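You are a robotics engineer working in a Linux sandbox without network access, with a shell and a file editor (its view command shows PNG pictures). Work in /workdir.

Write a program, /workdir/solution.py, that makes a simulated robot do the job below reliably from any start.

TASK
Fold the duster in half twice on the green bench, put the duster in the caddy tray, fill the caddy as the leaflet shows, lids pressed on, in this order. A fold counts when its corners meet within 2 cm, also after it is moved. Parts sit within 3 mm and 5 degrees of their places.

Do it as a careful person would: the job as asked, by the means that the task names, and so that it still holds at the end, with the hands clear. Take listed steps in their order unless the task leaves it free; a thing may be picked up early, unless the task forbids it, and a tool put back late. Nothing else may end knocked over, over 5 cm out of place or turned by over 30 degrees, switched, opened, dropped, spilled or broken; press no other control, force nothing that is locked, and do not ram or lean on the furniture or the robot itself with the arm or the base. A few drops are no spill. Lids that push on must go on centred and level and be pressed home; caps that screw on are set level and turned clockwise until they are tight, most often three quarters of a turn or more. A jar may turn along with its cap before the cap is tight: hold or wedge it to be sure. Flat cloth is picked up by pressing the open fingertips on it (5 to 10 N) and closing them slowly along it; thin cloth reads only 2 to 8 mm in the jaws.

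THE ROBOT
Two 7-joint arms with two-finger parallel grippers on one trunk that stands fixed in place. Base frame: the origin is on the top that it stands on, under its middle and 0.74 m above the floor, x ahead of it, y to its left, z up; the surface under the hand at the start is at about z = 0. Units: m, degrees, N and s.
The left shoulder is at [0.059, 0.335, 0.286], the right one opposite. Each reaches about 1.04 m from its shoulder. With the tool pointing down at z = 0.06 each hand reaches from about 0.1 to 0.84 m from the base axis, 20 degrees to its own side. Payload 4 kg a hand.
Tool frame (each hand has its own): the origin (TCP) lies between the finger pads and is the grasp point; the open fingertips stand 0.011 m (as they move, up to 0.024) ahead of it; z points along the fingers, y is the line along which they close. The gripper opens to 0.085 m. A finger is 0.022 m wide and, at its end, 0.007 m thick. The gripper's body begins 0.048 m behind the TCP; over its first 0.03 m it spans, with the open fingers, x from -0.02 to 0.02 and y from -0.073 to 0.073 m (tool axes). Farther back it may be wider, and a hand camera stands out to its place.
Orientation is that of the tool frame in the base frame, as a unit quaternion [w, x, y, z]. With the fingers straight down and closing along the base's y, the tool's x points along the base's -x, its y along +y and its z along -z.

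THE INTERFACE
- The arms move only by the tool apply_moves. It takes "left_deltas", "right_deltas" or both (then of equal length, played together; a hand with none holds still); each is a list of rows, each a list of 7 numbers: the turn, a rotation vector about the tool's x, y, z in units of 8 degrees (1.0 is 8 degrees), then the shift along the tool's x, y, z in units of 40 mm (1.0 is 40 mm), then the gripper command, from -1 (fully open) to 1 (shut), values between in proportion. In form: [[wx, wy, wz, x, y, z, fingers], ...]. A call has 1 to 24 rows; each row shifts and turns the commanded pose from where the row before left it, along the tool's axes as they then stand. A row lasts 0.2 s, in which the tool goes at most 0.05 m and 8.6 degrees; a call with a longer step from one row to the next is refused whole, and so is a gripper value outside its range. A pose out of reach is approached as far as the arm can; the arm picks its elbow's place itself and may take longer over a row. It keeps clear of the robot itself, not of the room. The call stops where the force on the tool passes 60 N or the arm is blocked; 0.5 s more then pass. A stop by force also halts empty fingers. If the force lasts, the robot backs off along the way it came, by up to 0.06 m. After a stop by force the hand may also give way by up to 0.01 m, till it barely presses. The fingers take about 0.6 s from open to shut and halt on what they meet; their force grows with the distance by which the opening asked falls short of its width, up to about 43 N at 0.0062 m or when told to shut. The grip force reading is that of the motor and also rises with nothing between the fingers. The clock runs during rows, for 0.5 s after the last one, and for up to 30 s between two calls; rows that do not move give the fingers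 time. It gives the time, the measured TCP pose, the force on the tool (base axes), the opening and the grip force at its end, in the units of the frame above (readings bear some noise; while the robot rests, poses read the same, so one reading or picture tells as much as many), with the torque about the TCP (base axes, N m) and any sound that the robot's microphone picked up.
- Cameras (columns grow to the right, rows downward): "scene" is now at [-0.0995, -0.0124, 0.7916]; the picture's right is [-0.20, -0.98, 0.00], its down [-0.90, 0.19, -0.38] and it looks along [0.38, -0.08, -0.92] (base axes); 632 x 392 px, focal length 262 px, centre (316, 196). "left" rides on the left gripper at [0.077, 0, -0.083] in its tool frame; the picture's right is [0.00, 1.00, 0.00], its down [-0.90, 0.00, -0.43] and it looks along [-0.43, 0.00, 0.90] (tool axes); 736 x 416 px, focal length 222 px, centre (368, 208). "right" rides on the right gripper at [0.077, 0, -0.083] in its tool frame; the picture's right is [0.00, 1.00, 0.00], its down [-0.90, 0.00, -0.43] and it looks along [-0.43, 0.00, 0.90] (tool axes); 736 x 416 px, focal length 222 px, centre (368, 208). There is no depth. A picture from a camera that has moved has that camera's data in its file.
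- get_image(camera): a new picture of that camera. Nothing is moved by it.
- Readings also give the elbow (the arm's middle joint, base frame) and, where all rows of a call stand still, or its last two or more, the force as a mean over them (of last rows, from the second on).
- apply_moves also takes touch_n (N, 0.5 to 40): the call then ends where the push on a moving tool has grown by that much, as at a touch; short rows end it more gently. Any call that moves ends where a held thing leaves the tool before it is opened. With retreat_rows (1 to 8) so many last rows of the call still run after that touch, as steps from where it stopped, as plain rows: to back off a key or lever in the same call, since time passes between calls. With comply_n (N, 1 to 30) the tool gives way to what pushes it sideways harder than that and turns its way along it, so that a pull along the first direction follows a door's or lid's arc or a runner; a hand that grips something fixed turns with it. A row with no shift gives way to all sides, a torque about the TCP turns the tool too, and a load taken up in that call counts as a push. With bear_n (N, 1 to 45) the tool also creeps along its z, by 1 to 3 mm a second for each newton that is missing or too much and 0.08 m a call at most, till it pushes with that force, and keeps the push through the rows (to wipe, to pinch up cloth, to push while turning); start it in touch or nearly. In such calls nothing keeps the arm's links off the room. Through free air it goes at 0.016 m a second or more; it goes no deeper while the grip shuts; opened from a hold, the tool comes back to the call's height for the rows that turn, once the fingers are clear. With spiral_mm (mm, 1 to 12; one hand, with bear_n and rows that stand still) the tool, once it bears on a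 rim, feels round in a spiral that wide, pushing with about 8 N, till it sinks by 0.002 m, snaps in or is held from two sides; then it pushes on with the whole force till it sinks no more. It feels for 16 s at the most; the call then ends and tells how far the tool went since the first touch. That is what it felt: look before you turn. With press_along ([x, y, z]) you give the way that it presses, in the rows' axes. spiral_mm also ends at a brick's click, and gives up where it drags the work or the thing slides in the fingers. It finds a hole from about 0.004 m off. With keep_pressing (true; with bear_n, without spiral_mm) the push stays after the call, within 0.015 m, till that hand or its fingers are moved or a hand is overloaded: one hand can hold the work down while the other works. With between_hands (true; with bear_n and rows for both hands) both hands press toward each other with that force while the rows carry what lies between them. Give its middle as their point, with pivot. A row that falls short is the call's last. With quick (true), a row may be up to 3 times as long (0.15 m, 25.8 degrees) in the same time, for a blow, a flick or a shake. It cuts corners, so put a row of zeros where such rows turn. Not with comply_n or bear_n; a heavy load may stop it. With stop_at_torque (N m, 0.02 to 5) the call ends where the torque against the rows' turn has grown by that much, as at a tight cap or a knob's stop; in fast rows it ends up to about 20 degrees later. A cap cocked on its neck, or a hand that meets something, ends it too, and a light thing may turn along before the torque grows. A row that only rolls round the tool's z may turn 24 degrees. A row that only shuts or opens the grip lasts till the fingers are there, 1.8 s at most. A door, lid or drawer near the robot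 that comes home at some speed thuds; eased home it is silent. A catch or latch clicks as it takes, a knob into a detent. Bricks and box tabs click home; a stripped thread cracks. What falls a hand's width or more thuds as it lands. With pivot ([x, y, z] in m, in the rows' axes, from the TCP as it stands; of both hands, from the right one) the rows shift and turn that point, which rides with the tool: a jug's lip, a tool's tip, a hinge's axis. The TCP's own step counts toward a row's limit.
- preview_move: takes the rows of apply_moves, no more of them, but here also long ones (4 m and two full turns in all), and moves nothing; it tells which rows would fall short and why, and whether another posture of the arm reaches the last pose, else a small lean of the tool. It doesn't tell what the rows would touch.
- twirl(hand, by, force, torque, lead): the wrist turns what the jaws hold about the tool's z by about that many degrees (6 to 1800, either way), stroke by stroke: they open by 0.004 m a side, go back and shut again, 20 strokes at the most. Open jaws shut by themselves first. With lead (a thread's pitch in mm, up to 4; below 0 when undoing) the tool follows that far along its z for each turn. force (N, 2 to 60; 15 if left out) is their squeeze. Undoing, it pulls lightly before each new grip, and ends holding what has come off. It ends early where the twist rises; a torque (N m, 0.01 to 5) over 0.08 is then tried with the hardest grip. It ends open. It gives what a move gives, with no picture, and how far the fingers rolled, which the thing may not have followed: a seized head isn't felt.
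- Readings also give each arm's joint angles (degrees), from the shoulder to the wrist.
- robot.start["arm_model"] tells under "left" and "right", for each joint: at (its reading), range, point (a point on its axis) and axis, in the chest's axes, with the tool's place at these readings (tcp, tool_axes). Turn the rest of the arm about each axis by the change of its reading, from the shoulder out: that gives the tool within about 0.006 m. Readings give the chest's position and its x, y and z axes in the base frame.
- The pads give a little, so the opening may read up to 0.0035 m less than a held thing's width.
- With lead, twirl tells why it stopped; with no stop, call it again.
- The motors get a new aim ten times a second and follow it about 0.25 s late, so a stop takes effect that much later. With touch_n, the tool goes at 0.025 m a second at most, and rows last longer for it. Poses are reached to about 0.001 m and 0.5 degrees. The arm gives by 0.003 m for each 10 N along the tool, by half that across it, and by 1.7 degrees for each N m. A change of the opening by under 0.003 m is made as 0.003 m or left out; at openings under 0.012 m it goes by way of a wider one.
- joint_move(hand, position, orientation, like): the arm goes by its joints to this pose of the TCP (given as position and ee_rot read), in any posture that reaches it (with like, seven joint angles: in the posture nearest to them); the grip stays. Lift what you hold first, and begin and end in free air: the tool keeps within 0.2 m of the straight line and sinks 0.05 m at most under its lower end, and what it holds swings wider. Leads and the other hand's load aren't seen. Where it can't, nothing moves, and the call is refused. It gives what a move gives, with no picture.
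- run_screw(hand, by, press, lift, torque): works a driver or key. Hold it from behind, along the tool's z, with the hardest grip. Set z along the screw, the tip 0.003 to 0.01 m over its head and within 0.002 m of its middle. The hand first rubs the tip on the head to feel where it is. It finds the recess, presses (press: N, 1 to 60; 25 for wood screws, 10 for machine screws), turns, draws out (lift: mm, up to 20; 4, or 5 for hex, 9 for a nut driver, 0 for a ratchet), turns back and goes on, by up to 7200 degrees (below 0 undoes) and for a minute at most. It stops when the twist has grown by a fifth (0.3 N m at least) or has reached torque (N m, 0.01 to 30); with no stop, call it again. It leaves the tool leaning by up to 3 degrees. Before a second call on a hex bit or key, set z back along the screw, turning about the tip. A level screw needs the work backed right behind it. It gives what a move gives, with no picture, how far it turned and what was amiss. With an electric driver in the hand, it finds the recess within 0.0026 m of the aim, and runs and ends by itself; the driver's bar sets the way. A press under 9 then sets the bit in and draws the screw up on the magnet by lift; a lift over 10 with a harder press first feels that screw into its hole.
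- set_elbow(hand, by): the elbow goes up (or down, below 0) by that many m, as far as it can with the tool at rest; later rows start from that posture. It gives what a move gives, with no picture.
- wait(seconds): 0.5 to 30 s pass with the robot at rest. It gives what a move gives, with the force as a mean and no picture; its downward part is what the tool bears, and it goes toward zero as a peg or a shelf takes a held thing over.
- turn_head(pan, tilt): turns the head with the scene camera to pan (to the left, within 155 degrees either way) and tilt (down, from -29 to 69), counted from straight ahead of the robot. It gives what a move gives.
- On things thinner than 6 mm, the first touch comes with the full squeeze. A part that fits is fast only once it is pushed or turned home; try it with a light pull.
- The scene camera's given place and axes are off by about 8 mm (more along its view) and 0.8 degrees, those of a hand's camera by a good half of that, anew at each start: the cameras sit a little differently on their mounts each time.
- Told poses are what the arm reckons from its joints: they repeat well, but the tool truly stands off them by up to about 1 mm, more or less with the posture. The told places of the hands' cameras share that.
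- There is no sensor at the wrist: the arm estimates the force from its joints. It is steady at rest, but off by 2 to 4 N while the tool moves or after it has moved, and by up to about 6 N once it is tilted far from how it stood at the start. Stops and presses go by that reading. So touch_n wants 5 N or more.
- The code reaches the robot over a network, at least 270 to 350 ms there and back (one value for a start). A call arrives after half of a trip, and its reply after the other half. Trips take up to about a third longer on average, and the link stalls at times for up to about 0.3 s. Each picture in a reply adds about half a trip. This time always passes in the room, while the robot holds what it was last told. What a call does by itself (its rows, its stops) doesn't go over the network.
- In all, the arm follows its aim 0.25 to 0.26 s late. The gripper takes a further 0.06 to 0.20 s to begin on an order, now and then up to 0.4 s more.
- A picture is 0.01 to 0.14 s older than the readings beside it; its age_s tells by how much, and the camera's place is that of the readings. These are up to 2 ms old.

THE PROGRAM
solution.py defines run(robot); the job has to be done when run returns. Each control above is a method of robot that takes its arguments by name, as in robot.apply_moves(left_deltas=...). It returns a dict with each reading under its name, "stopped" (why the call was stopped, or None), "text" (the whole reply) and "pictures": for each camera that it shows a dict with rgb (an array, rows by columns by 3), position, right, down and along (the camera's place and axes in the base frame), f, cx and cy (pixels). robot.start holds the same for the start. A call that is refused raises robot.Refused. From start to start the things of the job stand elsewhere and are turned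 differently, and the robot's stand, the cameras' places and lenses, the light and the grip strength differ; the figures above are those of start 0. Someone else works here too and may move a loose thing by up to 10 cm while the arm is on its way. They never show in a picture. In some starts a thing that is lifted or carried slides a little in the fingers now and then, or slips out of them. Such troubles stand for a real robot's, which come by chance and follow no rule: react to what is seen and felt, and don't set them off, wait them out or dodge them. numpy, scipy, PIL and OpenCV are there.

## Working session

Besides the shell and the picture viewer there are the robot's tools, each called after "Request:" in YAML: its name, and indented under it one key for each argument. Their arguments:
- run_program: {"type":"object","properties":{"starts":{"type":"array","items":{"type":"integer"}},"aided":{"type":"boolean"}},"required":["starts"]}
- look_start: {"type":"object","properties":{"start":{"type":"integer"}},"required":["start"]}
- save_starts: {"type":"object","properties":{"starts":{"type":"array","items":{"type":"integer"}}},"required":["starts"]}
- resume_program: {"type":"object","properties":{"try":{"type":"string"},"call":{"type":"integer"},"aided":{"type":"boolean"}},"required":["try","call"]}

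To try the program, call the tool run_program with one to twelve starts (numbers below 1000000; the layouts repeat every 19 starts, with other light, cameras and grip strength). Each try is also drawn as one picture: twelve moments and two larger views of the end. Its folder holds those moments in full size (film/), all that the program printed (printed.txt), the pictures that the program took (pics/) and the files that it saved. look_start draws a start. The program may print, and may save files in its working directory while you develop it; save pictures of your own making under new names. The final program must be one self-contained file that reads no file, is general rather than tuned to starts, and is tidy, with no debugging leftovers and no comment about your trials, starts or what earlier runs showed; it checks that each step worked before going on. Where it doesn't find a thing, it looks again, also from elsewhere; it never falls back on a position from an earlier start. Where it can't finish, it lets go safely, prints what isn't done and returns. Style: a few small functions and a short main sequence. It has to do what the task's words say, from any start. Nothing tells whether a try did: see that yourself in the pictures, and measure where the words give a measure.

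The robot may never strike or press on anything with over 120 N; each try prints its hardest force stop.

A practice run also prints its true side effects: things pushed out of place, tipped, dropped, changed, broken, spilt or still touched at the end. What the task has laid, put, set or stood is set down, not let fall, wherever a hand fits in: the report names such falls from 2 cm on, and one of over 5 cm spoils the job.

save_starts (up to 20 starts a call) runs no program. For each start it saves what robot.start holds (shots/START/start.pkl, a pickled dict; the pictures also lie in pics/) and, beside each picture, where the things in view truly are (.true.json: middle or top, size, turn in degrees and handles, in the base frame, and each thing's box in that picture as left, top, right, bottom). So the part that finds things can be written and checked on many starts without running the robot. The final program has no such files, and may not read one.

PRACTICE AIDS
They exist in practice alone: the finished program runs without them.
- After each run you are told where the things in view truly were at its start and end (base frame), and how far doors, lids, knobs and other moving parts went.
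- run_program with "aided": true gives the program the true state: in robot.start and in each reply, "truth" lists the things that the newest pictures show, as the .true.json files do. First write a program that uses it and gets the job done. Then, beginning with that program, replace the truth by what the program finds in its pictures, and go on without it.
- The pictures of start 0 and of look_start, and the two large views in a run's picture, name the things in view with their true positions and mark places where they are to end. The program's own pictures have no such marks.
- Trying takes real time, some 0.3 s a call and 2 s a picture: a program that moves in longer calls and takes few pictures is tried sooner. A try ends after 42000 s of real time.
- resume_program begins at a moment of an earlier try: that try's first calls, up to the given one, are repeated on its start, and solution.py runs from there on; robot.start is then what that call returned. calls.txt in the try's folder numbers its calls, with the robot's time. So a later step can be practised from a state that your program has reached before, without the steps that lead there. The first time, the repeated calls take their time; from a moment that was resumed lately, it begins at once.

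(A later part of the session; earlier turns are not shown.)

```bash
cd /workdir; cat src/80_cloth_see.py; cat dev/t_f3.py; cat dev/seq.py
```

```text
# ---------------------------------------------------------------- seeing the duster

SIDE = 0.292
CELL = 0.001


@dataclass
class Corner:
    """A corner of the duster's outline, with the directions of the two sides that leave it."""
    point: np.ndarray
    sides: np.ndarray
    hemmed: bool = False

    def sides_by(self, direction):
        """Its sides, first the hem that runs more nearly in this direction."""
        return self.sides[np.argsort(-self.sides @ direction)] if self.hemmed else self.sides


class TopView:
    """The duster seen from straight above. What is not at the given height shifts between pictures and drops out."""

    def __init__(self, pictures, middle, reach=0.3, height=0.002):
        steps = np.arange(-reach, reach, CELL)
        self.origin = level(middle, height) - [reach, reach, 0]
        grid = level(middle, height) + np.stack(np.meshgrid(steps, steps, [0], indexing="ij"), -1)[:, :, 0]
        pixels = [p.project(grid) for p in pictures]
        seen = np.array([grown(p.free, -2)[p.cells(px)] for p, px in zip(pictures, pixels)])
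        rgb = np.array([sample(cv2.GaussianBlur(p.rgb, (0, 0), 0.5), px) for p, px in zip(pictures, pixels)])
        warmth = np.where(seen, (np.maximum(rgb[..., 0], 1.22 * rgb[..., 1]) + 0.04) / (rgb[..., 2] + 0.04), 9).min(axis=0)
        beside = ndimage.minimum_filter(cv2.blur(warmth, (5, 5)), 13)
        warm = (warmth > np.minimum(1.15 + 0.72 * beside, 2.45)) & grown(grown(warmth > 2.45, -2), 7) & seen.any(axis=0)
        red = rgb @ np.float32([1.67, -2.4, 1.15]) / (rgb[..., 0] + 0.15)    # nothing for any mix of yellow and green
        found = blobs(grown(grown(warm, -1), 1), 600)
        if not found:
            raise Trouble("the duster is not in view")
        self.mask = ndimage.binary_fill_holes(grown(grown(found[0], 4), -4))
        self.whole = np.pad(seen.any(axis=0)[3:-3, 3:-3], 3)[grown(self.mask, 3)].all()
        self.seen = seen.any(axis=0)
        self.flat_hem = np.where(seen, red, 1).min(axis=0)
        self.any_hem = np.where(seen, red, 0).max(axis=0)
        self.light = np.where(seen, rgb[..., 1] / np.median(rgb[:, self.mask, 1], axis=1)[:, None, None], 9).min(axis=0)
        self.middle = self.points(np.argwhere(self.mask)).mean(axis=0)
        self.area = self.mask.sum() * CELL ** 2
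        self.heaped = self.area < 0.35 * SIDE ** 2
        ring = max(cv2.findContours(self.mask.astype(np.uint8), cv2.RETR_EXTERNAL, cv2.CHAIN_APPROX_NONE)[0], key=len)
        ring = ndimage.gaussian_filter1d(self.points(ring[:, 0, ::-1]), 1.5, axis=0, mode="wrap")
        run = np.r_[0, np.cumsum(norm(np.diff(ring, axis=0)))]
        self.outline = np.transpose([np.interp(np.arange(0, run[-1], CELL), run, column) for column in ring.T])

    def points(self, cells):
        return self.origin + np.c_[cells * CELL, np.zeros(len(cells))]

    def at(self, image, points):
        return sample(image, (points - self.origin)[..., 1::-1] / CELL)

    def corner(self, i, near, far):
        """Where the outline's stretches from near to far cells before and after its point i meet."""
        ends = self.outline[(i + np.array([[near, far], [-near, -far]])) % len(self.outline)]
        sides = unit(ends[:, 1] - ends[:, 0])
        along = np.linalg.lstsq(sides.T * [1, -1], ends[1, 0] - ends[0, 0], rcond=None)[0]
        return Corner(ends[0, 0] + along[0] * sides[0], sides)

    def corner_towards(self, direction):
        return self.corner(np.argmax(self.outline @ direction), 14, 45)

    @cached_property
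    def corners(self):
        """The outline's right-angled corners. A hemmed one is a true corner of the cloth that lies flat on the bench."""
        steps = unit(self.outline - np.roll(self.outline, 12, axis=0))
        bend = np.cross(steps, np.roll(steps, -12, axis=0))[:, 2]
        corners, (image, least, share) = [], (self.any_hem, 0.2, 0.5) if self.area > 0.6 * SIDE ** 2 else (self.flat_hem, 0.22, 0.65)
        for i in np.flatnonzero((bend > 0.75) & (bend == ndimage.maximum_filter1d(bend, 25, mode="wrap"))):
            corner = self.corner(i, 5, 19)
            along, depth = np.meshgrid(np.arange(0.005, 0.02, 0.002), np.arange(0.001, 0.006, 0.001))
            hem = [self.at(image, corner.point + along[..., None] * a + depth[..., None] * b).max(axis=0).mean()
                   for a, b in (corner.sides, corner.sides[::-1])]
            if abs(angle_between(*corner.sides) - 95) < 18 and norm(corner.point - self.outline[i]) < 0.006:
                corners.append(replace(corner, hemmed=min(hem) > max(least, share * max(hem))))
        return corners

    @cached_property
    def quad(self):
        """Where four straight sides fitted to the outline meet: near right, near left, far left and far right."""
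        centre, _, angle = cv2.minAreaRect(np.float32(self.outline[:, :2] / CELL))
        local = ((self.outline - level(centre) * CELL) @ turn(Z, (angle + 45) % 90 - 45))[:, :2]
        local /= local.max(axis=0)
        lines = []
        for k, sign in ((1, -1), (0, -1), (1, 1), (0, 1)):
            side = self.outline[(sign * local[:, k] > np.abs(local[:, 1 - k])) & (np.abs(local[:, 1 - k]) < 0.85)]
            dx, dy, x, y = cv2.fitLine(np.float32(side[:, :2] / CELL), cv2.DIST_HUBER, 0, 0.01, 0.01).ravel()
            lines.append(np.cross((x, y, 1), (dx, dy, 0)))
        meetings = np.cross(lines, np.roll(lines, -1, axis=0))
        return meetings / meetings[:, 2:] * [CELL, CELL, 0]

    @property
    def size(self):
        """The lengths of the near, left, far and right side."""
        return norm(np.roll(self.quad, -1, axis=0) - self.quad)

    @property
    def blunt(self):
        """How much each corner falls short of the straight sides."""
        return norm(self.outline[:, None, :2] - self.quad[:, :2]).min(axis=0)

    @property
    def waviness(self):
        """How far the outline strays from the straight sides, away from the corners."""
        ends = np.roll(self.quad, -1, axis=0)
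        off = np.abs(np.cross(unit(ends - self.quad), self.outline[:, None] - ends)[..., 2]).min(axis=1)
        return off[norm(self.outline[:, None] - self.quad).min(axis=1) > 0.03].max(initial=0)

    def hem_depth(self):
        """How far inside the outline a hem lies at most."""
        depth = ndimage.distance_transform_edt(self.mask)[self.any_hem > 0.25]
        return np.sort(np.r_[np.zeros(20), depth])[-20] * CELL

    @cached_property
    def rim(self):
        """For each millimetre of the outline its outward normal, and whether it shows a hem."""
        normals = np.cross(unit(np.roll(self.outline, -4, axis=0) - np.roll(self.outline, 4, axis=0)), Z)
        hem = np.max([self.at(self.any_hem, self.outline - inset * normals) for inset in np.arange(-0.002, 0.008, 0.001)], axis=0)
        return normals, hem > 0.2

    def folds(self):
        """The normals of those parts of the outline that show no hem."""
        return self.rim[0][~self.rim[1]]

    def hem_ends(self):
        """Where straight stretches of hem begin along the outline, as if the cloth had corners there."""
        normals, hemmed = self.rim
        for sign in (1, -1):
            ahead = (np.arange(len(hemmed))[:, None] + sign * np.arange(40)) % len(hemmed)
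            outward = unit(normals[ahead].sum(axis=1))
            straight = (hemmed[ahead] & (angle_between(normals[ahead], outward[:, None]) < 35)).mean(axis=1) > 0.85
            for i in np.flatnonzero(straight & ~np.roll(straight, sign)):
                for j in ahead[i, [16, 36]]:
                    yield Corner(self.outline[j], np.array([sign * np.cross(Z, outward[j]), -outward[j]]))

    def one_hem(self, a, b):
        """Whether the outline runs as one hem, fairly straight, between these two of its points."""
        i, j = sorted(np.argmin(norm(self.outline - point)) for point in (a, b))
        between = min(self.rim[1][i:j], np.r_[self.rim[1][j:], self.rim[1][:i]], key=len)
        return between.mean() > 0.8 and norm(a - b) > 0.85 * CELL * len(between)

    def plain(self, corner, along, inward):
        """Whether the cloth shows no other edge or fold where a pinch beside a corner would take it."""
        depths = np.arange(0.014, 0.07, 0.002)[:, None]
        patch = corner.point + depths * inward + np.arange(0.014, 0.03, 0.002)[:, None, None] * along
        beyond = corner.point + depths * inward - (0.005 + 0.25 * depths) * along
        shading = self.at(self.light, patch).mean(axis=0)
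        return (self.at(self.mask, patch).min() > 0.5 and self.at(self.any_hem, patch).max() < 0.25
                and np.abs(shading[3:] - shading[:-3]).max() < 0.07 and not (corner.hemmed and self.at(self.mask, beyond).any()))

    def flat_from(self, edge, sides):
        """Whether a whole edge lies flat, and the sides that leave it in these directions do so to beyond their middles."""
        along, inward, steps = unit(edge[1] - edge[0]), unit(sides.sum(axis=0)), np.linspace(0, 1, 60)[:, None]

        def border(image, inset):
            a, b = edge + inset * (inward + [along, -along])
            return self.at(image, np.concatenate([a + 0.165 * steps * sides[0], b + 0.165 * steps * sides[1], a + steps * (b - a)]))

        hem = np.max([border(self.any_hem, inset) for inset in np.arange(-0.003, 0.009, 0.001)], axis=0)
        shading = self.at(self.light, edge[0] + steps * (edge[1] - edge[0]) + np.arange(0.012, 0.11, 0.002)[:, None, None] * inward)
        return (abs(norm(edge[1] - edge[0]) - SIDE) < 0.012 and np.abs(angle_between(sides, along) - 90).max() < 7
                and border(self.mask, 0.008).min() > 0.5 > border(self.mask, -0.008).max() and np.mean(hem > 0.2) > 0.92
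                and np.median(np.abs(shading[3:] - shading[:-3]).max(axis=0)) < 0.14)

    @cached_property
    def middle_line(self):
        """The ends of the line for the first fold, if one half of the duster lies flat; else None."""
        for edge, other in (self.quad[[[2, 3], [1, 0]]], self.quad[[[1, 0], [2, 3]]]):
            if self.flat_from(edge, unit(other - edge)):
                return edge + SIDE / 2 * unit(other - edge)
        return None

    @cached_property
    def layers(self):
        """2 or 4 if the duster lies neatly folded once or twice; else None."""
        if self.waviness < 0.012 and self.hem_depth() < 0.016:
            for layers, sizes in ((2, (1, 1, 2, 2)), (4, (1, 1, 1, 1))):
                if np.abs(np.sort(self.size) - np.multiply(sizes, SIDE / 2) - 0.003).max() < 0.014:
                    return layers
        return None
# t_f3.py RUN... : corner courses in second folds
import sys,re,glob,numpy as np
for run in sys.argv[1:]:
  for d in sorted(glob.glob(f'/workdir/runs/{run}_start*')):
    seg=re.split(r'VIEW ',open(d+'/log.txt').read())
    for a,b in zip(seg[1:],seg[2:]):
        if ' L 2 ' in a.split('\n')[0] and ' laid ' in a:
            g=(re.search(r'GAP (\S+)',b) or re.search(r'open (\S+)',b))[1]
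            print(d.split('/')[-1],a.split()[0],re.search(r'GAP (\S+ \S+)',a)[1],'->',g, re.findall(r'leans (.*)',a)[0])
            for t in('hung','laid'):
                m=re.search(t+r' \d+ (\[.*?\]) (\[\[.*\]\])',a); print('    ',t,m[1],m[2])
# seq.py RUN [starts] : one line per try with the course of the cloth work
import sys,re,glob
for run in sorted(glob.glob(f'runs/{sys.argv[1]}_start*'),key=lambda r:int(r.split('start')[1])):
    s=run.split('start')[1]
    if sys.argv[2:] and s not in sys.argv[2:]: continue
    out=[]
    for l in open(run+'/log.txt'):
        l=re.sub(r'^\[ *\d+\]','',l).strip()
        if m:=re.match(r'VIEW (\d+) t \d+ L (\w+)(.*)',l):
            o=re.search(r'open ([\d.]+)',l); g=re.search(r'GAP (\S+)',l)
            out.append(f"{m[1]}:"+(f"L{m[2]}" if m[2]!='None' else '')+(f"g{g[1]}" if g else o[1][1:] if o and o[1][0]=='0' else o[1] if o else '')+(h[1] if (h:=re.search(r'\] ([h-]+)$',l)) else ''))
        elif l.startswith('drag'): out.append('d')
        elif l.startswith('hung 0'): out.append('S')
        elif l.startswith('ACT'): out.append(l[4:])
        elif l.startswith(('TROUBLE','END','CRASH')): out.append('!'+('slip' if 'left the tool' in l else 'empty' if 'nothing' in l else ' '.join(l.split()[2:6])))
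    out=[x for i,x in enumerate(out) if not i or x!=out[i-1]]
    print(s,' '.join(out)[:700])
```

```bash
cd /workdir; python3 dev/seq.py 035 | cut -c1-260; for d in runs/035_*; do echo == $d; awk '/ L 2 /{p=1} p' $d/log.txt | grep -E "VIEW|pinched|hung|laid" | sed -E 's/^\[ *[0-9]+\] *//' | cut -c1-170 | head -9; done
```

```text
190 29:.25 d 44:.58 S-[24,55] 69:.83hhhh !arms cannot work together 80:.83hhhh !empty 100:.79 124:L2g[5,6] BAC{'o': 0.06, 'tent': 1, 'extra': 2, 'order': 'BAC'} 163:L4g31
191 32:.2 d 47:.48 S-[24,21] 72:.87hhhh S+[24,24] 96:.78 S-[24,38] 121:.83hhhh 152:L2g[4,3] CAB{'o': 0.06, 'tent': 1, 'extra': 2, 'order': 'CAB'} 191:L4g14
193 !left arm has no
194 33:.21 d 48:.54 S-[24,24] 73:.84hhhh S+[27,31] 98:.85hhhh 122:L2g[7,3] CBA{'o': 0.06, 'tent': 1, 'extra': 1, 'order': 'CBA'} 161:L4g14
195 30:.25 d 45:.54 S-[40,29] 71:.84hhhh S+[32,23] 95:.77 S-[29,23] 119:.84-hh- 143:L2g[7,5] BAC{'o': 0.06, 'tent': 0, 'extra': 2, 'order': 'BAC'} 176:g62
196 32:.25 d 47:.54 S-[25,45] 72:.8 S+[25,25] 96:.82hhhh S-[45,25] 121:.82hhhh 145:L2g[4,2] CAB{'o': 0.06, 'tent': 0, 'extra': 2, 'order': 'CAB'} 178:g25
197 29:.25 d 43:.53 S-[23,49] 68:.8 S+[23,23] 92:.86hhhh 116:L2g[3,7] BCA{'o': 0.06, 'tent': 0, 'extra': 1, 'order': 'BCA'} 149:g49
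198 32:.25 d 47:.57 S-[33,33] 72:.82hhhh S+[37,30] 97:.84hhhh S-[22,33] 122:.84hhhh 146:L2g[7,5] CBA{'o': 0.075, 'tent': 1, 'extra': 2, 'order': 'CBA'} 185:g42
199 30:.22 d 44:.5 S-[23,32] 70:.52 s12+[32,85] 99:.71 S+[44,20] 125:.68 S-[29,20] 149:.78 S-[48,44] 173:.65 S+[23,75] 199:.79 S-[23,23] 223:.85hhhh
200 33:.22 d 48:.53 S-[52,92] 73:.86hhhh S+[52,41] 97:.88hhhh S-[59,22] 122:.87hhhh 146:L2g[6,6] CAB{'o': 0.075, 'tent': 0, 'extra': 2, 'order': 'CAB'} 179:L4g15
201 32:.25 d 47:.54 S-[32,32] 72:.84-hhh S+[24,35] 97:.81hhhh S-[24,67] 121:.9hhhh 151:L2g[8,14] BCA{'o': 0.075, 'tent': 0, 'extra': 2, 'order': 'BCA'} 185:g23
203 30:.21 d 45:.51 S-[53,32] 70:.85hhhh S+[36,53] 94:.91hhhh 118:L2g[2,4] CBA{'o': 0.075, 'tent': 0, 'extra': 1, 'order': 'CBA'} 151:g29
== runs/035_start190
VIEW 124 t 259 L 2 [384,392] [296,148,293,147] bl [3,5,3,1] w 2 hem 8 open 0.51 GAP [5,6] z[3,2,1,1]
pinched 141 [0.0053, 0.006] [[-97,-66,2],[65,88,2],[77,98,1],[-94,-61,2]]
hung B 144 [0.0048, 0.006] [[-12,28,38],[15,19,35],[17,13,19],[-9,28,37]]
laid B 146 [0.0048, 0.006] [[-116,33,6],[-101,31,1],[-129,22,1],[-114,33,5]]
hung A 148 [0.0048, 0.0055] [[-17,29,17],[16,19,14],[24,12,1],[-16,29,17]]
laid A 150 [0.0048, 0.0055] [[-115,34,6],[-104,32,1],[-129,23,1],[-113,35,5]]
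hung C 152 [0.0048, 0.0055] [[-20,31,24],[3,22,20],[4,18,2],[-19,31,23]]
laid C 154 [0.0048, 0.0055] [[-115,35,6],[-99,30,1],[-130,24,1],[-113,36,4]]
VIEW 163 t 364 L 4 [357,321] [149,162,146,147] bl [3,12,6,3] w 2 hem 13 open 0.27 GAP 31 [[15,11,6],[30,6,1],[0,0,1],[17,12,4]]
== runs/035_start191
VIEW 152 t 333 L 2 [384,441] [146,295,148,294] bl [1,6,3,3] w 2 hem 4 open 0.51 GAP [4,3] z[3,3,1,1]
pinched 169 [0.0053, 0.0032] [[-93,-70,2],[57,92,3],[62,97,1],[-94,-68,1]]
hung C 172 [0.0049, 0.0032] [[-18,22,41],[9,17,36],[-4,18,34],[-5,19,36]]
laid C 174 [0.0049, 0.0032] [[-117,24,4],[-105,15,1],[-118,12,1],[-117,22,2]]
hung A 176 [0.0049, 0.0032] [[-24,24,21],[-3,21,15],[-13,23,14],[-15,21,16]]
laid A 178 [0.0049, 0.0032] [[-116,28,7],[-107,29,1],[-118,26,3],[-116,28,4]]
hung B 180 [0.0049, 0.0032] [[-23,24,25],[-2,21,19],[-11,23,18],[-13,21,21]]
laid B 182 [0.0049, 0.0032] [[-117,26,7],[-104,28,1],[-118,27,3],[-117,27,4]]
VIEW 191 t 435 L 4 [335,316] [147,151,147,150] bl [3,4,3,4] w 1 hem 6 open 0.27 GAP 14 [[2,-1,7],[14,1,1],[0,0,3],[0,0,4]]
== runs/035_start193
== runs/035_start194
VIEW 122 t 286 L 2 [384,439] [295,146,294,146] bl [7,2,3,0] w 3 hem 8 open 0.51 GAP [7,3] z[3,3,1,1]
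pinched 139 [0.0054, 0.0044] [[-94,-69,2],[58,89,3],[65,97,1],[-93,-66,1]]
hung C 142 [0.0051, 0.0044] [[-15,24,39],[9,22,39],[8,25,33],[-8,21,36]]
laid C 144 [0.0048, 0.0044] [[-112,29,2],[-79,33,1],[-97,40,1],[-101,31,3]]
hung B 146 [0.0048, 0.0044] [[-14,28,26],[2,24,24],[0,32,19],[-10,25,24]]
laid B 148 [0.0048, 0.0044] [[-117,27,6],[-105,28,1],[-118,34,2],[-117,29,4]]
hung A 150 [0.0048, 0.0044] [[-15,27,19],[-2,23,18],[-5,32,12],[-13,26,17]]
laid A 152 [0.0048, 0.0044] [[-117,27,6],[-104,31,1],[-117,34,2],[-117,29,4]]
VIEW 161 t 392 L 4 [361,318] [146,150,147,150] bl [2,1,4,4] w 1 hem 7 open 0.26 GAP 14 [[1,-7,6],[13,-3,1],[0,0,2],[0,-5,4]]
== runs/035_start195
VIEW 143 t 320 L 2 [384,443] [149,300,146,288] bl [3,9,5,3] w 4 hem 10 open 0.51 GAP [7,5] z[3,3,1,1]
pinched 154 [0.0044, 0.0044] [[-99,-72,2],[74,95,3],[80,106,1],[-99,-68,1]]
hung B 157 [0.0044, 0.004] [[-10,24,37],[5,17,33],[8,-2,4],[2,23,33]]
laid B 159 [0.0044, 0.004] [[-118,26,5],[-106,27,1],[-144,3,1],[-117,28,3]]
hung A 161 [0.0044, 0.004] [[-8,24,17],[17,19,14],[37,-1,1],[1,23,13]]
laid A 163 [0.0044, 0.004] [[-117,29,4],[-105,32,1],[-144,3,1],[-117,29,2]]
hung C 165 [0.0044, 0.004] [[-8,24,22],[-1,21,19],[24,-5,1],[-3,24,18]]
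laid C 167 [0.0044, 0.004] [[-118,28,3],[-92,32,1],[-146,2,1],[-119,28,1]]
VIEW 176 t 403 L None [354,320] [156,182,147,146] bl [0,31,4,4] w 22 hem 21 open 0.28 GAP 62 [[28,27,3],[54,30,1],[0,0,1],[27,26,1]]
== runs/035_start196
VIEW 145 t 337 L 2 [385,441] [296,148,296,148] bl [4,2,4,2] w 1 hem 6 open 0.51 GAP [4,2] z[4,5,3,2]
pinched 156 [0.0045, 0.0036] [[-101,-67,4],[66,103,5],[73,106,4],[-100,-67,2]]
hung C 159 [0.0045, 0.0036] [[-15,30,41],[12,21,34],[6,11,18],[-9,27,37]]
laid C 161 [0.0045, 0.0036] [[-117,30,6],[-107,24,1],[-133,13,1],[-115,28,4]]
hung A 163 [0.0045, 0.0036] [[-10,25,20],[13,15,13],[16,5,1],[-8,22,16]]
laid A 165 [0.0045, 0.0036] [[-117,30,5],[-110,25,1],[-131,16,1],[-115,29,4]]
hung B 167 [0.0045, 0.0036] [[-12,25,25],[1,16,18],[0,8,3],[-10,22,22]]
laid B 169 [0.0045, 0.0036] [[-117,31,6],[-110,24,1],[-133,15,1],[-116,28,5]]
VIEW 178 t 424 L None [356,318] [154,163,149,147] bl [5,16,5,3] w 2 hem 14 open 0.27 GAP 25 [[16,16,6],[23,9,1],[0,0,1],[17,13,5]]
== runs/035_start197
VIEW 116 t 256 L 2 [384,391] [149,298,146,296] bl [2,4,4,1] w 3 hem 6 open 0.51 GAP [3,7] z[2,3,1,1]
pinched 127 [0.0043, 0.004] [[-104,-66,3],[69,101,3],[71,105,1],[-99,-67,1]]
hung B 130 [0.0043, 0.0036] [[-11,22,36],[-2,21,33],[8,4,3],[-6,16,33]]
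laid B 132 [0.0043, 0.0036] [[-118,28,3],[-103,33,1],[-146,9,1],[-117,22,2]]
hung C 134 [0.0043, 0.0036] [[-14,19,21],[1,19,18],[30,-3,1],[-12,14,17]]
laid C 136 [0.0043, 0.0036] [[-117,30,3],[-103,34,1],[-145,9,1],[-116,23,2]]
hung A 138 [0.0043, 0.0036] [[-15,20,17],[-5,17,15],[20,1,1],[-13,15,14]]
laid A 140 [0.0043, 0.0036] [[-118,29,3],[-105,35,1],[-146,8,1],[-118,23,2]]
VIEW 149 t 340 L None [353,319] [158,181,144,148] bl [0,31,2,3] w 23 hem 24 open 0.29 GAP 49 [[28,20,3],[41,27,1],[0,0,1],[28,14,2]]
== runs/035_start198
VIEW 146 t 340 L 2 [382,441] [301,146,293,149] bl [5,7,1,1] w 3 hem 9 open 0.51 GAP [7,5] z[2,2,1,1]
pinched 163 [0.0041, 0.0037] [[-89,-44,2],[67,70,3],[67,94,1],[-87,-45,1]]
hung C 166 [0.0041, 0.0037] [[-37,27,53],[9,27,43],[8,22,25],[-18,-2,53]]
laid C 168 [0.0041, 0.0037] [[-99,34,1],[-73,36,1],[-117,25,1],[-92,-10,4]]
hung B 170 [0.0041, 0.0037] [[-36,29,38],[5,26,31],[0,26,11],[-23,-5,41]]
laid B 172 [0.0041, 0.0037] [[-100,33,1],[-87,35,1],[-117,25,1],[-91,-6,4]]
hung A 174 [0.0041, 0.0037] [[-37,30,33],[5,26,24],[-3,24,4],[-20,-5,37]]
laid A 176 [0.0041, 0.0037] [[-99,35,1],[-88,35,1],[-118,25,1],[-90,-5,4]]
VIEW 185 t 439 L None [365,321] [148,168,146,145] bl [3,13,6,3] w 2 hem 16 open 0.27 GAP 42 [[18,11,1],[30,11,1],[0,0,1],[28,-30,4]]
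== runs/035_start199
== runs/035_start200
VIEW 146 t 341 L 2 [385,390] [148,296,147,297] bl [2,3,4,3] w 2 hem 6 open 0.51 GAP [6,6] z[3,4,1,1]
pinched 157 [0.0044, 0.0059] [[-101,-67,3],[67,95,4],[69,103,1],[-97,-67,1]]
hung C 160 [0.0044, 0.0037] [[-12,29,32],[13,18,27],[-3,25,26],[-2,24,30]]
laid C 162 [0.0044, 0.0037] [[-118,31,7],[-106,26,1],[-118,27,5],[-116,29,5]]
hung A 164 [0.0044, 0.0037] [[-18,29,12],[4,20,8],[-15,25,6],[-13,27,11]]
laid A 166 [0.0044, 0.0037] [[-118,31,7],[-108,26,1],[-119,26,5],[-115,29,5]]
hung B 168 [0.0044, 0.0037] [[-14,28,17],[4,19,13],[-12,24,12],[-9,26,16]]
laid B 170 [0.0044, 0.0037] [[-117,34,7],[-107,31,1],[-119,29,5],[-115,31,5]]
VIEW 179 t 428 L 4 [398,332] [149,155,145,150] bl [3,5,2,3] w 2 hem 8 open 0.27 GAP 15 [[6,6,6],[14,2,1],[0,0,6],[4,3,6]]
== runs/035_start201
VIEW 151 t 381 L 2 [384,440] [302,146,294,147] bl [8,2,1,3] w 3 hem 14 open 0.52 GAP [8,14] z[2,3,1,2]
pinched 163 [0.01, 0.0035] [[-93,-76,2],[70,101,3],[78,106,1],[-98,-68,2]]
hung B 166 [0.0041, 0.0035] [[-16,20,30],[5,18,26],[0,10,8],[-15,23,28]]
laid B 168 [0.0035, 0.0035] [[-116,24,5],[-109,26,1],[-132,14,1],[-114,29,2]]
hung C 170 [0.0035, 0.0035] [[-20,21,15],[13,17,10],[22,6,1],[-13,23,12]]
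laid C 172 [0.0035, 0.0035] [[-116,26,4],[-106,23,1],[-131,13,1],[-114,29,2]]
hung A 174 [0.0035, 0.0035] [[-15,23,10],[20,17,6],[28,11,1],[-13,23,7]]
laid A 176 [0.0035, 0.0035] [[-115,27,4],[-110,24,1],[-131,13,1],[-114,30,2]]
VIEW 185 t 475 L None [333,317] [155,164,147,147] bl [4,17,6,3] w 1 hem 15 open 0.27 GAP 23 [[16,13,4],[21,10,1],[0,0,1],[17,16,2]]
== runs/035_start203
VIEW 118 t 257 L 2 [383,393] [150,295,145,291] bl [0,5,4,1] w 3 hem 5 open 0.52 GAP [2,4] z[3,3,1,1]
pinched 129 [0.0044, 0.0036] [[-97,-70,2],[56,85,3],[61,100,1],[-96,-71,1]]
hung C 132 [0.004, 0.0032] [[-14,27,30],[10,4,30],[8,12,13],[-6,9,11]]
laid C 134 [0.004, 0.0032] [[-115,29,2],[-72,22,1],[-126,19,1],[-128,14,2]]
hung B 136 [0.004, 0.0032] [[-18,27,15],[15,7,18],[23,12,1],[17,5,1]]
laid B 138 [0.004, 0.0032] [[-115,31,5],[-98,24,1],[-128,20,1],[-129,16,2]]
hung A 140 [0.004, 0.0032] [[-15,29,10],[18,18,13],[29,18,1],[25,11,1]]
laid A 142 [0.004, 0.0032] [[-115,31,5],[-105,28,1],[-128,20,1],[-130,14,1]]
VIEW 151 t 342 L None [359,320] [149,166,148,149] bl [6,13,6,4] w 2 hem 16 open 0.27 GAP 29 [[13,11,4],[23,8,1],[0,0,1],[-2,-6,1]]
```

```bash
cd /workdir; cat runs/035_start193/calls.txt | cut -c1-250; cat runs/035_start193/printed.txt | tail -3; ls runs/035_start193; cat dev/dry.sh; cat dev/build.sh; ls dev shots | tr '\n' ' '
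```

```text
1 0.2 s get_image
2 1.2 s get_image
3 2.7 s apply_moves
4 7.0 s apply_moves
5 8.1 s apply_moves
6 9.6 s apply_moves
7 10.7 s apply_moves
Not done: fold the duster and put it in the tray, fill the caddy (the left arm has no clear way to [0.4  0.35 0.2 ]).
calls.pkl
calls.txt
film
film.png
log.txt
pics
printed.txt
solution.py
#!/bin/bash
cd /workdir; (python3 dev/t_dry.py ${1:-0 1 3 4 5 2} > /tmp/a.txt 2>&1 & python3 dev/t_dry.py ${2:-6 7 8 9 10 11} > /tmp/b.txt 2>&1; wait; cat /tmp/a.txt /tmp/b.txt | grep -vE "HERE|frame [0-9]|TRY" | cut -c1-700)
#!/bin/bash
cd /workdir; cat $(ls src/*.py | grep -v 99_) dev/devlib.py "$@" > solution.py; python3 -m py_compile solution.py
python3 dev/dups.py; python3 -m pyflakes solution.py 2>/dev/null | grep -i undefined; true
dev: base0.py build.sh cached.py cl.sh cloth_notes.py crops.py devlib.py dry.sh dups.py ed.py exp1.py exp10.py exp11.py exp12.py exp13.py exp14.py exp15.py exp16.py exp17.py exp2.py exp3.py exp4.py exp5.py exp6.py exp7.py exp8.py exp9.py exp_base.py f2.sh g.py kin0.py lg.sh m.py mont.py notes.py off.py old_80_v10.py old_80_v8.py old_80_v9.py old_85_flip.py old_85_sled.py old_85_v10.py old_85_v2.py old_85_v5.py old_85_v6.py old_85_v7.py old_85_v8.py old_85_v9.py queue.txt rec.py seq.py t_any.py t_at.py t_cache.py t_cal.py t_close.py t_col.py t_cz.py t_drag.py t_dry.py t_ear.py t_exp10.py t_exp2.py t_exp3.py t_exp5.py t_f1.py t_f2.py t_f3.py t_f4.py t_film.py t_flat.py t_grip.py t_hemc.py t_lay.py t_lay2.py t_layout.py t_lean.py t_light.py t_next.py t_pairs.py t_par.py t_parts.py t_pinch.py t_plan.py t_pleat.py t_press.py t_rel.py t_rims.py t_shape.py t_tips.py t_top.py t_track.py t_up.py t_views.py t_zoom.py tidy.py truth_tab.py views.py why.py  shots: 0 1 10 11 12 13 14 15 16 17 18 2 3 4 5 6 7 8 9 
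```

```bash
cd /workdir; cat src/20_arm.py src/40_see.py; cat src/50_caddy.py
```

```text
# ---------------------------------------------------------------- the arms and the room

FULL_OPEN = 0.085


def fingertip(opening):
    """How far the fingertips stand ahead of the TCP."""
    return float(np.interp(opening, [0, 0.02, 0.04, 0.06, 0.075, 0.085], [0.0245, 0.0242, 0.0227, 0.0195, 0.0153, 0.011]))


def hand_balls(opening):
    """The gripper and its camera as balls (x, y, z, radius) in the tool frame."""
    half, tip = opening / 2, fingertip(opening)
    finger = [(x, half + 0.004 + 0.12 * back, tip - 0.004 - back, 0.004 + 0.12 * back)
              for back in (0, 0.008, 0.017, 0.027) for x in (-0.007 + 0.12 * back, 0.007 - 0.12 * back)]
    finger += [(0, half + 0.014, tip - 0.045, 0.015), (0, 0.034 + half / 2, tip - 0.07, 0.017),
               (0, 0.05, -0.078, 0.02), (0.05, 0.028, -0.16, 0.032), (0.085, 0.01, -0.09, 0.027)]
    finger = np.array(finger)
    return np.vstack([finger, finger * [1, -1, 1, 1], [(0, 0, -0.085, 0.039), (0, 0, -0.125, 0.042)]])


class Arm:
    """Kinematics of one arm; every method takes whole batches of joint angles."""

    def __init__(self, model, chest):
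        self.zero = np.radians(model["at"])
        self.low, self.high = np.radians(model["range"]).T
        self.points, self.axes = np.add(model["point"], chest), unit(model["axis"])
        self.tool = pose(np.add(model["tcp"], chest), Rotation.from_matrix(np.transpose(model["tool_axes"])).as_matrix())
        self.twists = np.zeros((7, 4, 4))
        self.twists[:, :3, :3] = np.cross(np.eye(3), self.axes[:, None])
        self.twists[:, :3, 3] = np.cross(self.points, self.axes)

    def forward(self, q):
        angle = (q - self.zero)[..., None, None]
        links = np.eye(4) + np.sin(angle) * self.twists + (1 - np.cos(angle)) * (self.twists @ self.twists)
        for i in range(1, 7):
            links[:, i] = links[:, i - 1] @ links[:, i]
        points = (links[..., :3, :3] @ self.points[..., None])[..., 0] + links[..., :3, 3]
        return links[:, 6] @ self.tool, points, (links[..., :3, :3] @ self.axes[..., None])[..., 0]

    def solve(self, goal, q, rounds):
        """Move the joints as little as possible towards the goal, as the arm itself does."""
        for _ in range(rounds):
            tool, points, axes = self.forward(q)
            twist = Rotation.from_matrix(goal[:3, :3] @ np.swapaxes(tool[:, :3, :3], 1, 2)).as_rotvec()
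            error = np.c_[goal[:3, 3] - tool[:, :3, 3], 0.3 * twist]
            if norm(error).max() < 3e-4:
                break
            effect = np.concatenate([np.cross(axes, tool[:, None, :3, 3] - points), 0.3 * axes], axis=2)
            step = (effect @ np.linalg.solve(np.swapaxes(effect, 1, 2) @ effect + 1e-4 * np.eye(6), error[..., None]))[..., 0]
            q = np.clip(q + step / np.maximum(1, np.abs(step).max(1, keepdims=True) / 0.4), self.low, self.high)
        return q, norm(error) < 1e-3

    def postures(self, goal):
        """A spread of elbow-up postures that reach the goal."""
        seeds = np.random.default_rng(0).uniform([-90, 10, -60, 60, -120, -20, -170], [90, 60, 60, 120, 120, 90, 170], (60, 7))
        q, reached = self.solve(goal, np.radians(seeds), 30)
        return q[reached & (self.forward(q)[1][:, 3, 2] > 0.33)]

    def slack(self, q):
        """Degrees left to the nearest joint stop or to the stretched elbow."""
        left = np.degrees(np.minimum(q - self.low, self.high - q))
        return (left - [8, 5, 8, 3, 8, 5, 8]).min(axis=-1).clip(max=np.degrees(q[..., 3]) - 18)

    def elbow_up(self, tools):
        """Shoulder, elbow and wrist for tool poses, with the elbow as high as it goes."""
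        shoulder, wrist = self.points[1], apply(tools, [(0, 0, -0.31)])[:, 0]
        upper, fore = norm(self.points[[3, 5]] - self.points[[1, 3]])
        span, along = norm(wrist - shoulder)[:, None], unit(wrist - shoulder)
        ahead = (upper ** 2 - fore ** 2 + span ** 2) / (2 * span)
        aside = unit(Z - along[:, 2:] * along) * np.sqrt(np.maximum(upper ** 2 - ahead ** 2, 0))
        return np.stack([shoulder + 0 * wrist, shoulder + ahead * along + aside, wrist], axis=1)


def arm_balls(joints, tool, hand):
    """The links from shoulder over elbow to wrist, and the hand, as balls: centres per posture, and radii."""
    ends = np.concatenate([joints, apply(tool, [(0, 0, -0.142)])], axis=1)
    share = np.linspace(0, 1, 7)[:, None]
    links = [ends[:, k, None] * (1 - share) + ends[:, k + 1, None] * share for k in range(3)]
    radii = np.r_[np.linspace(0.06, 0.072, 7), np.linspace(0.06, 0.046, 7), np.linspace(0.05, 0.045, 7), hand[:, 3]]
    return np.concatenate(links + [apply(tool, hand[:, :3])], axis=1), radii


def box_distance(points, low, high):
    outside = np.maximum(np.subtract(low, points), points - np.asarray(high))
    return norm(np.maximum(outside, 0)) + np.minimum(outside.max(axis=-1), 0)


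@dataclass
class Room:
    """The furniture, which stands in a fixed way round the board, and the caddy on that board."""
    board: np.ndarray
    caddy: np.ndarray
    leaflet: tuple = (-0.33, 0.28)    # from where to where along the bench the leaflet may stand

    def distance(self, points):
        p, c = points - self.board[:3, 3], (points - self.caddy[:3, 3]) @ self.caddy[:3, :3]
        boxes = [(p, (0.028, -0.6, 0.66), (0.4, 0.49, 2)),                                                       # wall shelves
                 (p, (0.12, 0.42, 0.60), (0.4, 0.47, 2)), (p, (0.12, -0.44, 0.60), (0.4, -0.39, 2)),             # their brackets
                 (p, (0.14, 0.77, -1), (0.4, 1.3, 0.27)), (p, (-0.2, 0.66, -1), (0.07, 0.75, 0.02)),             # the next table's things
                 (p, (-0.21, -0.283, -1), (0.11, 0.187, 0.012)), (c, (-0.098, -0.18, -1), (0.098, 0.0, 0.028)),  # board, deck
                 (c, (-0.098, -0.022, -1), (0.098, -0.016, 0.04)), (c, (-0.098, 0.174, -1), (0.098, 0.18, 0.04)),    # tray walls
                 (c, (-0.098, -0.022, -1), (-0.092, 0.18, 0.04)), (c, (0.092, -0.022, -1), (0.098, 0.18, 0.04)),
                 (p, (-1, -1, 0.3), (0.4, -0.56, 2)),                                                            # room for the elbow
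                 (points, (-0.2, -0.045, -1), (0.05, 0.045, 1))]                                                 # the head's post
        leaflet = np.maximum(box_distance(p, (0.127, self.leaflet[0], -1), (0.4, self.leaflet[1], 0.27)),
                             (p - [0.127, 0, 0]) @ unit([-0.265, 0, 0.145]))
        return np.min([box_distance(*box) for box in boxes] + [leaflet, 0.37 - p[..., 0], p[..., 1] + 0.578, p[..., 2]], axis=0)


def ball_gap(centres, radii, others, other_radii):
    """Smallest gap between two sets of balls, per posture."""
    square = (centres ** 2).sum(-1)[..., None] + (others ** 2).sum(-1)[..., None, :] - 2 * centres @ np.swapaxes(others, -1, -2)
    return (np.sqrt(np.maximum(square, 0)) - radii[:, None] - other_radii).min(axis=(-1, -2))


# ---------------------------------------------------------------- pictures

# Shades as seen against the grey board: log brightness, log red/green, log green/blue, then the spread of each.
SHADES = [("green", (-0.60, -0.16, 0.14), (0.35, 0.05, 0.045)),
          ("grey", (0.05, 0.00, 0.00), (0.28, 0.02, 0.02)),
          ("cream", (-0.08, 0.035, 0.08), (0.30, 0.02, 0.03)),
          ("wood", (-0.18, 0.21, 0.39), (0.28, 0.04, 0.07)), ("shadow", (-0.85, 0.26, 0.45), (0.30, 0.04, 0.07)),
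          ("amber", (-0.62, 0.31, 0.90), (0.28, 0.04, 0.20)), ("amber", (-0.55, 0.27, 0.60), (0.28, 0.04, 0.10)),
          ("yellow", (-0.15, 0.20, 1.00), (0.35, 0.05, 0.25)),
          ("blue", (-0.66, -0.38, -0.30), (0.30, 0.13, 0.08)),
          ("red", (-0.80, 0.82, 0.12), (0.30, 0.16, 0.08)),
          ("brown", (-0.90, 0.34, 0.25), (0.32, 0.07, 0.07)), ("brown", (-0.45, 0.24, 0.10), (0.22, 0.06, 0.05)),
          ("brown", (-0.02, 0.11, 0.02), (0.20, 0.035, 0.025)),
          ("black", (-1.25, 0.03, 0.02), (0.35, 0.035, 0.045)), ("black", (-1.90, 0.13, 0.13), (0.45, 0.06, 0.07)),
          ("black", (-0.55, 0.015, -0.025), (0.25, 0.02, 0.02))]
METAL, WOOD, GOLD = "grey or cream", "wood or shadow", "yellow or amber or wood or shadow or cream"
COLOURS = [*dict.fromkeys(name for name, _, _ in SHADES), METAL, WOOD, GOLD, "amber or cream", "blue or cream", "cream or cream"]


@dataclass
class Picture:
    """One camera picture, white-balanced, with the camera's place."""
    rgb: np.ndarray
    camera: np.ndarray
    focal: float
    centre: np.ndarray
    free: np.ndarray    # pixels that the robot's own hands do not cover

    def project(self, points):
        local = (np.asarray(points) - self.camera[:3, 3]) @ self.camera[:3, :3]
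        return local[..., :2] / np.maximum(local[..., 2:], 1e-3) * self.focal + self.centre

    def rays(self, pixels):
        flat = (np.asarray(pixels) - self.centre) / self.focal
        return unit(np.concatenate([flat, np.ones_like(flat[..., :1])], axis=-1) @ self.camera[:3, :3].T)

    def on_level(self, pixels, height):
        rays = self.rays(pixels)
        return self.camera[:3, 3] + rays * (height - self.camera[2, 3]) / np.minimum(rays[..., 2:], -1e-3)

    def cells(self, pixels):
        """Row and column indices; what falls outside lands on the border, which is never free."""
        return tuple((pixels[..., 1 - k] + 0.5).clip(0, self.free.shape[k] - 1).astype(int) for k in (0, 1))

    @cached_property
    def tones(self):
        logs = np.log(cv2.GaussianBlur(self.rgb, (0, 0), 0.7) + 0.04)
        return logs @ np.float32([[1 / 3, 1, 0], [1 / 3, -1, 1], [1 / 3, 0, -1]])

    @cached_property
    def chances(self):
        """How likely each pixel is to have each of the colours."""
        likely = np.array([(1 + np.square(self.tones - np.float32(mean)) @ np.float32(spread) ** -2 / 8) ** -6
                           for _, mean, spread in SHADES])
        belongs = np.float32([[name in colour for name, _, _ in SHADES] for colour in COLOURS])
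        return np.tensordot(belongs, likely / (likely.sum(axis=0) + 1e-4), 1)

    def chance(self, *colours):
        return sum(self.chances[COLOURS.index(colour)] for colour in colours)


def sample(image, pixels):
    """Image values at pixel places of any shape; 0 outside the image."""
    pixels = np.asarray(pixels, np.float32)
    flat = pixels.reshape(-1, 2)
    padded = np.r_[flat, np.zeros((512 - len(flat) % 512, 2), np.float32)].reshape(-1, 512, 2)
    values = cv2.remap(image.astype(np.float32, copy=False), padded, None, cv2.INTER_LINEAR)
    return values.reshape(-1, *image.shape[2:])[:len(flat)].reshape(*pixels.shape[:-1], *image.shape[2:])


def blobs(mask, smallest=1):
    """Connected parts of a mask, largest first."""
    count, labels, stats, _ = cv2.connectedComponentsWithStats(mask.astype(np.uint8))
    areas = stats[:, cv2.CC_STAT_AREA]
    return [labels == i for i in sorted(range(1, count), key=lambda i: -areas[i]) if areas[i] >= smallest]


def grown(mask, by):
    disc = cv2.getStructuringElement(cv2.MORPH_ELLIPSE, (2 * abs(by) + 1,) * 2)
    return (cv2.dilate if by > 0 else cv2.erode)(mask.astype(np.uint8), disc) > 0


def white_of(rgb):
    """What the grey board would look like, judged by the green bench."""
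    smooth = cv2.blur(rgb, (5, 5)).reshape(-1, 3) + 1
    green = smooth[(smooth[:, 1] / np.sqrt(smooth[:, 0] * smooth[:, 2]) > 1.12) & (smooth[:, 1] > 0.97 * smooth[:, 0])]
    if len(green) < 3000:
        raise Trouble("the green bench is not in view")
    return np.float32(np.median(green / green[:, 1:2], axis=0) * np.percentile(green[:, 1], 65) / (0.53, 0.63, 0.545))


def hand_hulls(opening):
    """Corner points of the convex pieces of a gripper, in its tool frame."""
    half, tip = opening / 2, fingertip(opening)
    pad = [(x, y, z) for x in (-0.012, 0.012) for y, z in
           ((half - 0.001, tip + 0.001), (half + 0.009, tip + 0.001), (half - 0.001, tip - 0.04), (half + 0.016, tip - 0.04))]
    link = [(x, y, z) for x in (-0.02, 0.02) for y, z in
            ((half + 0.001, tip - 0.04), (half + 0.03, tip - 0.044), (half / 2 + 0.052, -0.07), (0.005, -0.07))]
    palm = list(itertools.product((-0.02, 0.038), (-0.036, 0.036), (-0.085, -0.058)))
    return [np.array(piece) * [1, side, 1] for piece in (pad, link, palm) for side in (1, -1)]


def picture_of(rig, camera, shot):
    rgb = shot["rgb"].astype(np.float32)
    if camera not in rig.white:
        rig.white[camera] = white_of(rgb)
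    axes = Rotation.from_matrix(np.transpose([shot["right"], shot["down"], shot["along"]])).as_matrix()
    before, after = rig.mount.get(camera, (np.eye(4), np.eye(4)))
    picture = Picture(rgb / rig.white[camera], before @ pose(shot["position"], axes) @ after, shot["f"],
                      np.array([shot["cx"], shot["cy"]]) - 0.5, np.pad(np.ones(np.subtract(rgb.shape[:2], 4), np.uint8), 2))
    for hand in HANDS:
        for piece in hand_hulls(rig.width(hand)):
            corners = apply(rig.tool(hand), piece)
            if hand == camera or ((corners - picture.camera[:3, 3]) @ axes[:, 2]).min() > 0.01:
                cv2.fillConvexPoly(picture.free, cv2.convexHull(picture.project(corners).clip(-9000, 9000).astype(np.int32)), 0)
    return picture


def look(rig, camera):
    return picture_of(rig, camera, rig.robot.get_image(camera=camera)["pictures"][camera])


# ---------------------------------------------------------------- the caddy, and the cameras' true places

def block(xs, ys, zs, colour):
    profile = [(0, zs[0], colour), (0.01, zs[0], colour), (0.01, zs[1], colour), (0, zs[1])]
    return Solid(profile, (np.ptp(xs) / 2, np.ptp(ys) / 2), (np.mean(xs), np.mean(ys), 0))


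def pocket(x, y, radius, core=(0, 0)):
    return Solid([(0, 27.9, "shadow"), (radius, 27.9, "shadow"), (radius, 28, "shadow"), (0, 28)], core, (x, y, 0))


BODY = block((-98, 98), (-22, 180), (12, 40), WOOD), block((-98, 98), (-180, -22), (12, 28), WOOD)
BOARD = block((-210, 110), (-283, 187), (0, 12), "grey")
POCKETS = [pocket(70, -55, 15.5), pocket(70, -103, 15.5), pocket(70, -151, 15.5), pocket(3, -64, 25.5),
           pocket(3, -142, 25.5), pocket(-66, -152, 15.5), pocket(-66, -78, 0.01, (14.5, 40.5))]
CADDY = Shape(*BODY, *POCKETS)
STATION = Shape(*BODY, BOARD, block((-270, 125), (-350, 250), (-1, 0), "green"), count=500)
CAMERA = (0.077, 0, -0.083)


def slide(values):
    return nudge(np.r_[values[:2], 0, 0, 0, values[2]])


def search_station(pictures, middle, reach, step):
    """Rough pose of the caddy on its board, within reach of a point."""
    steps = np.arange(-reach, reach + step, step)
    frames = np.array([pose(np.add(middle, (x, y, 0))) for x in steps for y in steps])
    scores = likeness(STATION, frames, pictures)
    if scores.max() < 0.15:
        raise Trouble("the caddy is not in view")
    return frames[scores.argmax()]


def find_leaflet(room, pictures):
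    """Narrow down where the leaflet stands: where its foot hides the green bench."""
    ys = np.arange(-0.4, 0.35, 0.005)
    points = apply(room.board, [[(0.17, y, z) for z in (0.02, 0.03, 0.04)] for y in ys])
    cells = [p.cells(p.project(points)) for p in pictures]
    green = sum(p.free[c] * (2 * p.chance("green")[c] - 1) for p, c in zip(pictures, cells)).mean(axis=1).clip(-1, 1)
    middle = min(ys[42:-42], key=lambda y: green[np.abs(ys - y) < 0.21].sum())
    if green[np.abs(ys - middle) < 0.21].mean() < -0.6:
        room.leaflet = middle - 0.225, middle + 0.225


def calibrate(rig, hand, pictures, tools, doubt):
    """Find how a hand's camera truly sits, from views of caddy and board taken with the hand turned different ways."""
    drift = pose(np.mean([apply(tool, CAMERA) - p.camera[:3, 3] for p, tool in zip(pictures, tools)], axis=0))
    shape, caddy = Shape(*BODY, *POCKETS, BOARD), rig.room.caddy
    values, borne = fit_edges(
        [(shape, p) for p in pictures],
        lambda v: [p.camera @ inv(drift @ p.camera @ nudge(v[3:])) @ caddy @ slide(v) for p in pictures],
        [doubt, doubt, doubt, 0.005, 0.005, 0.01, 0.008, 0.008, 0.008], (16, 16, 12, 12, 9, 9, 6, 6, 4, 4, 3, 2, 2, 2))
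    log('  calibrate', hand, (values * 1000).round(1), (borne[:, 0] / borne[:, 1]).round(2))
    if borne[:, 0].sum() < 0.6 * borne[:, 1].sum():
        raise Trouble(f"the caddy is not clearly seen by the {hand} hand")
    rig.mount[hand] = drift, nudge(values[3:])
    rig.room.board = rig.room.caddy = caddy @ slide(values)
    for picture in pictures:
        picture.camera = drift @ picture.camera @ nudge(values[3:])


def without(picture, parts):
    """The picture with what these parts cover left out."""
    free = picture.free.copy()
    for part in parts:
        if part.frame is not None:
            outline = picture.project(apply(part.frame, part.shape.hull * [1.06, 1.06, 1]))
            cv2.fillConvexPoly(free, cv2.convexHull(outline.clip(-9000, 9000).astype(np.int32)), 0)
    return replace(picture, free=free)


def track_caddy(rig, pictures, doubt=0.002, reaches=(7, 5, 3, 2, 2)):
    """Follow the caddy, which is loose. Tells whether it is still about where it was."""
    values, borne = fit_edges([(CADDY, without(p, rig.parts)) for p in pictures],
                              lambda v: [rig.room.caddy @ slide(v)] * len(pictures), (doubt, doubt, 5 * doubt), reaches)
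    log('  caddy', (values * 1000).round(1), borne.sum(axis=0).round().tolist())
    if there := borne[:, 0].sum() > 0.35 * borne[:, 1].sum():
        rig.room.caddy = rig.room.caddy @ slide(values)
    return there
```

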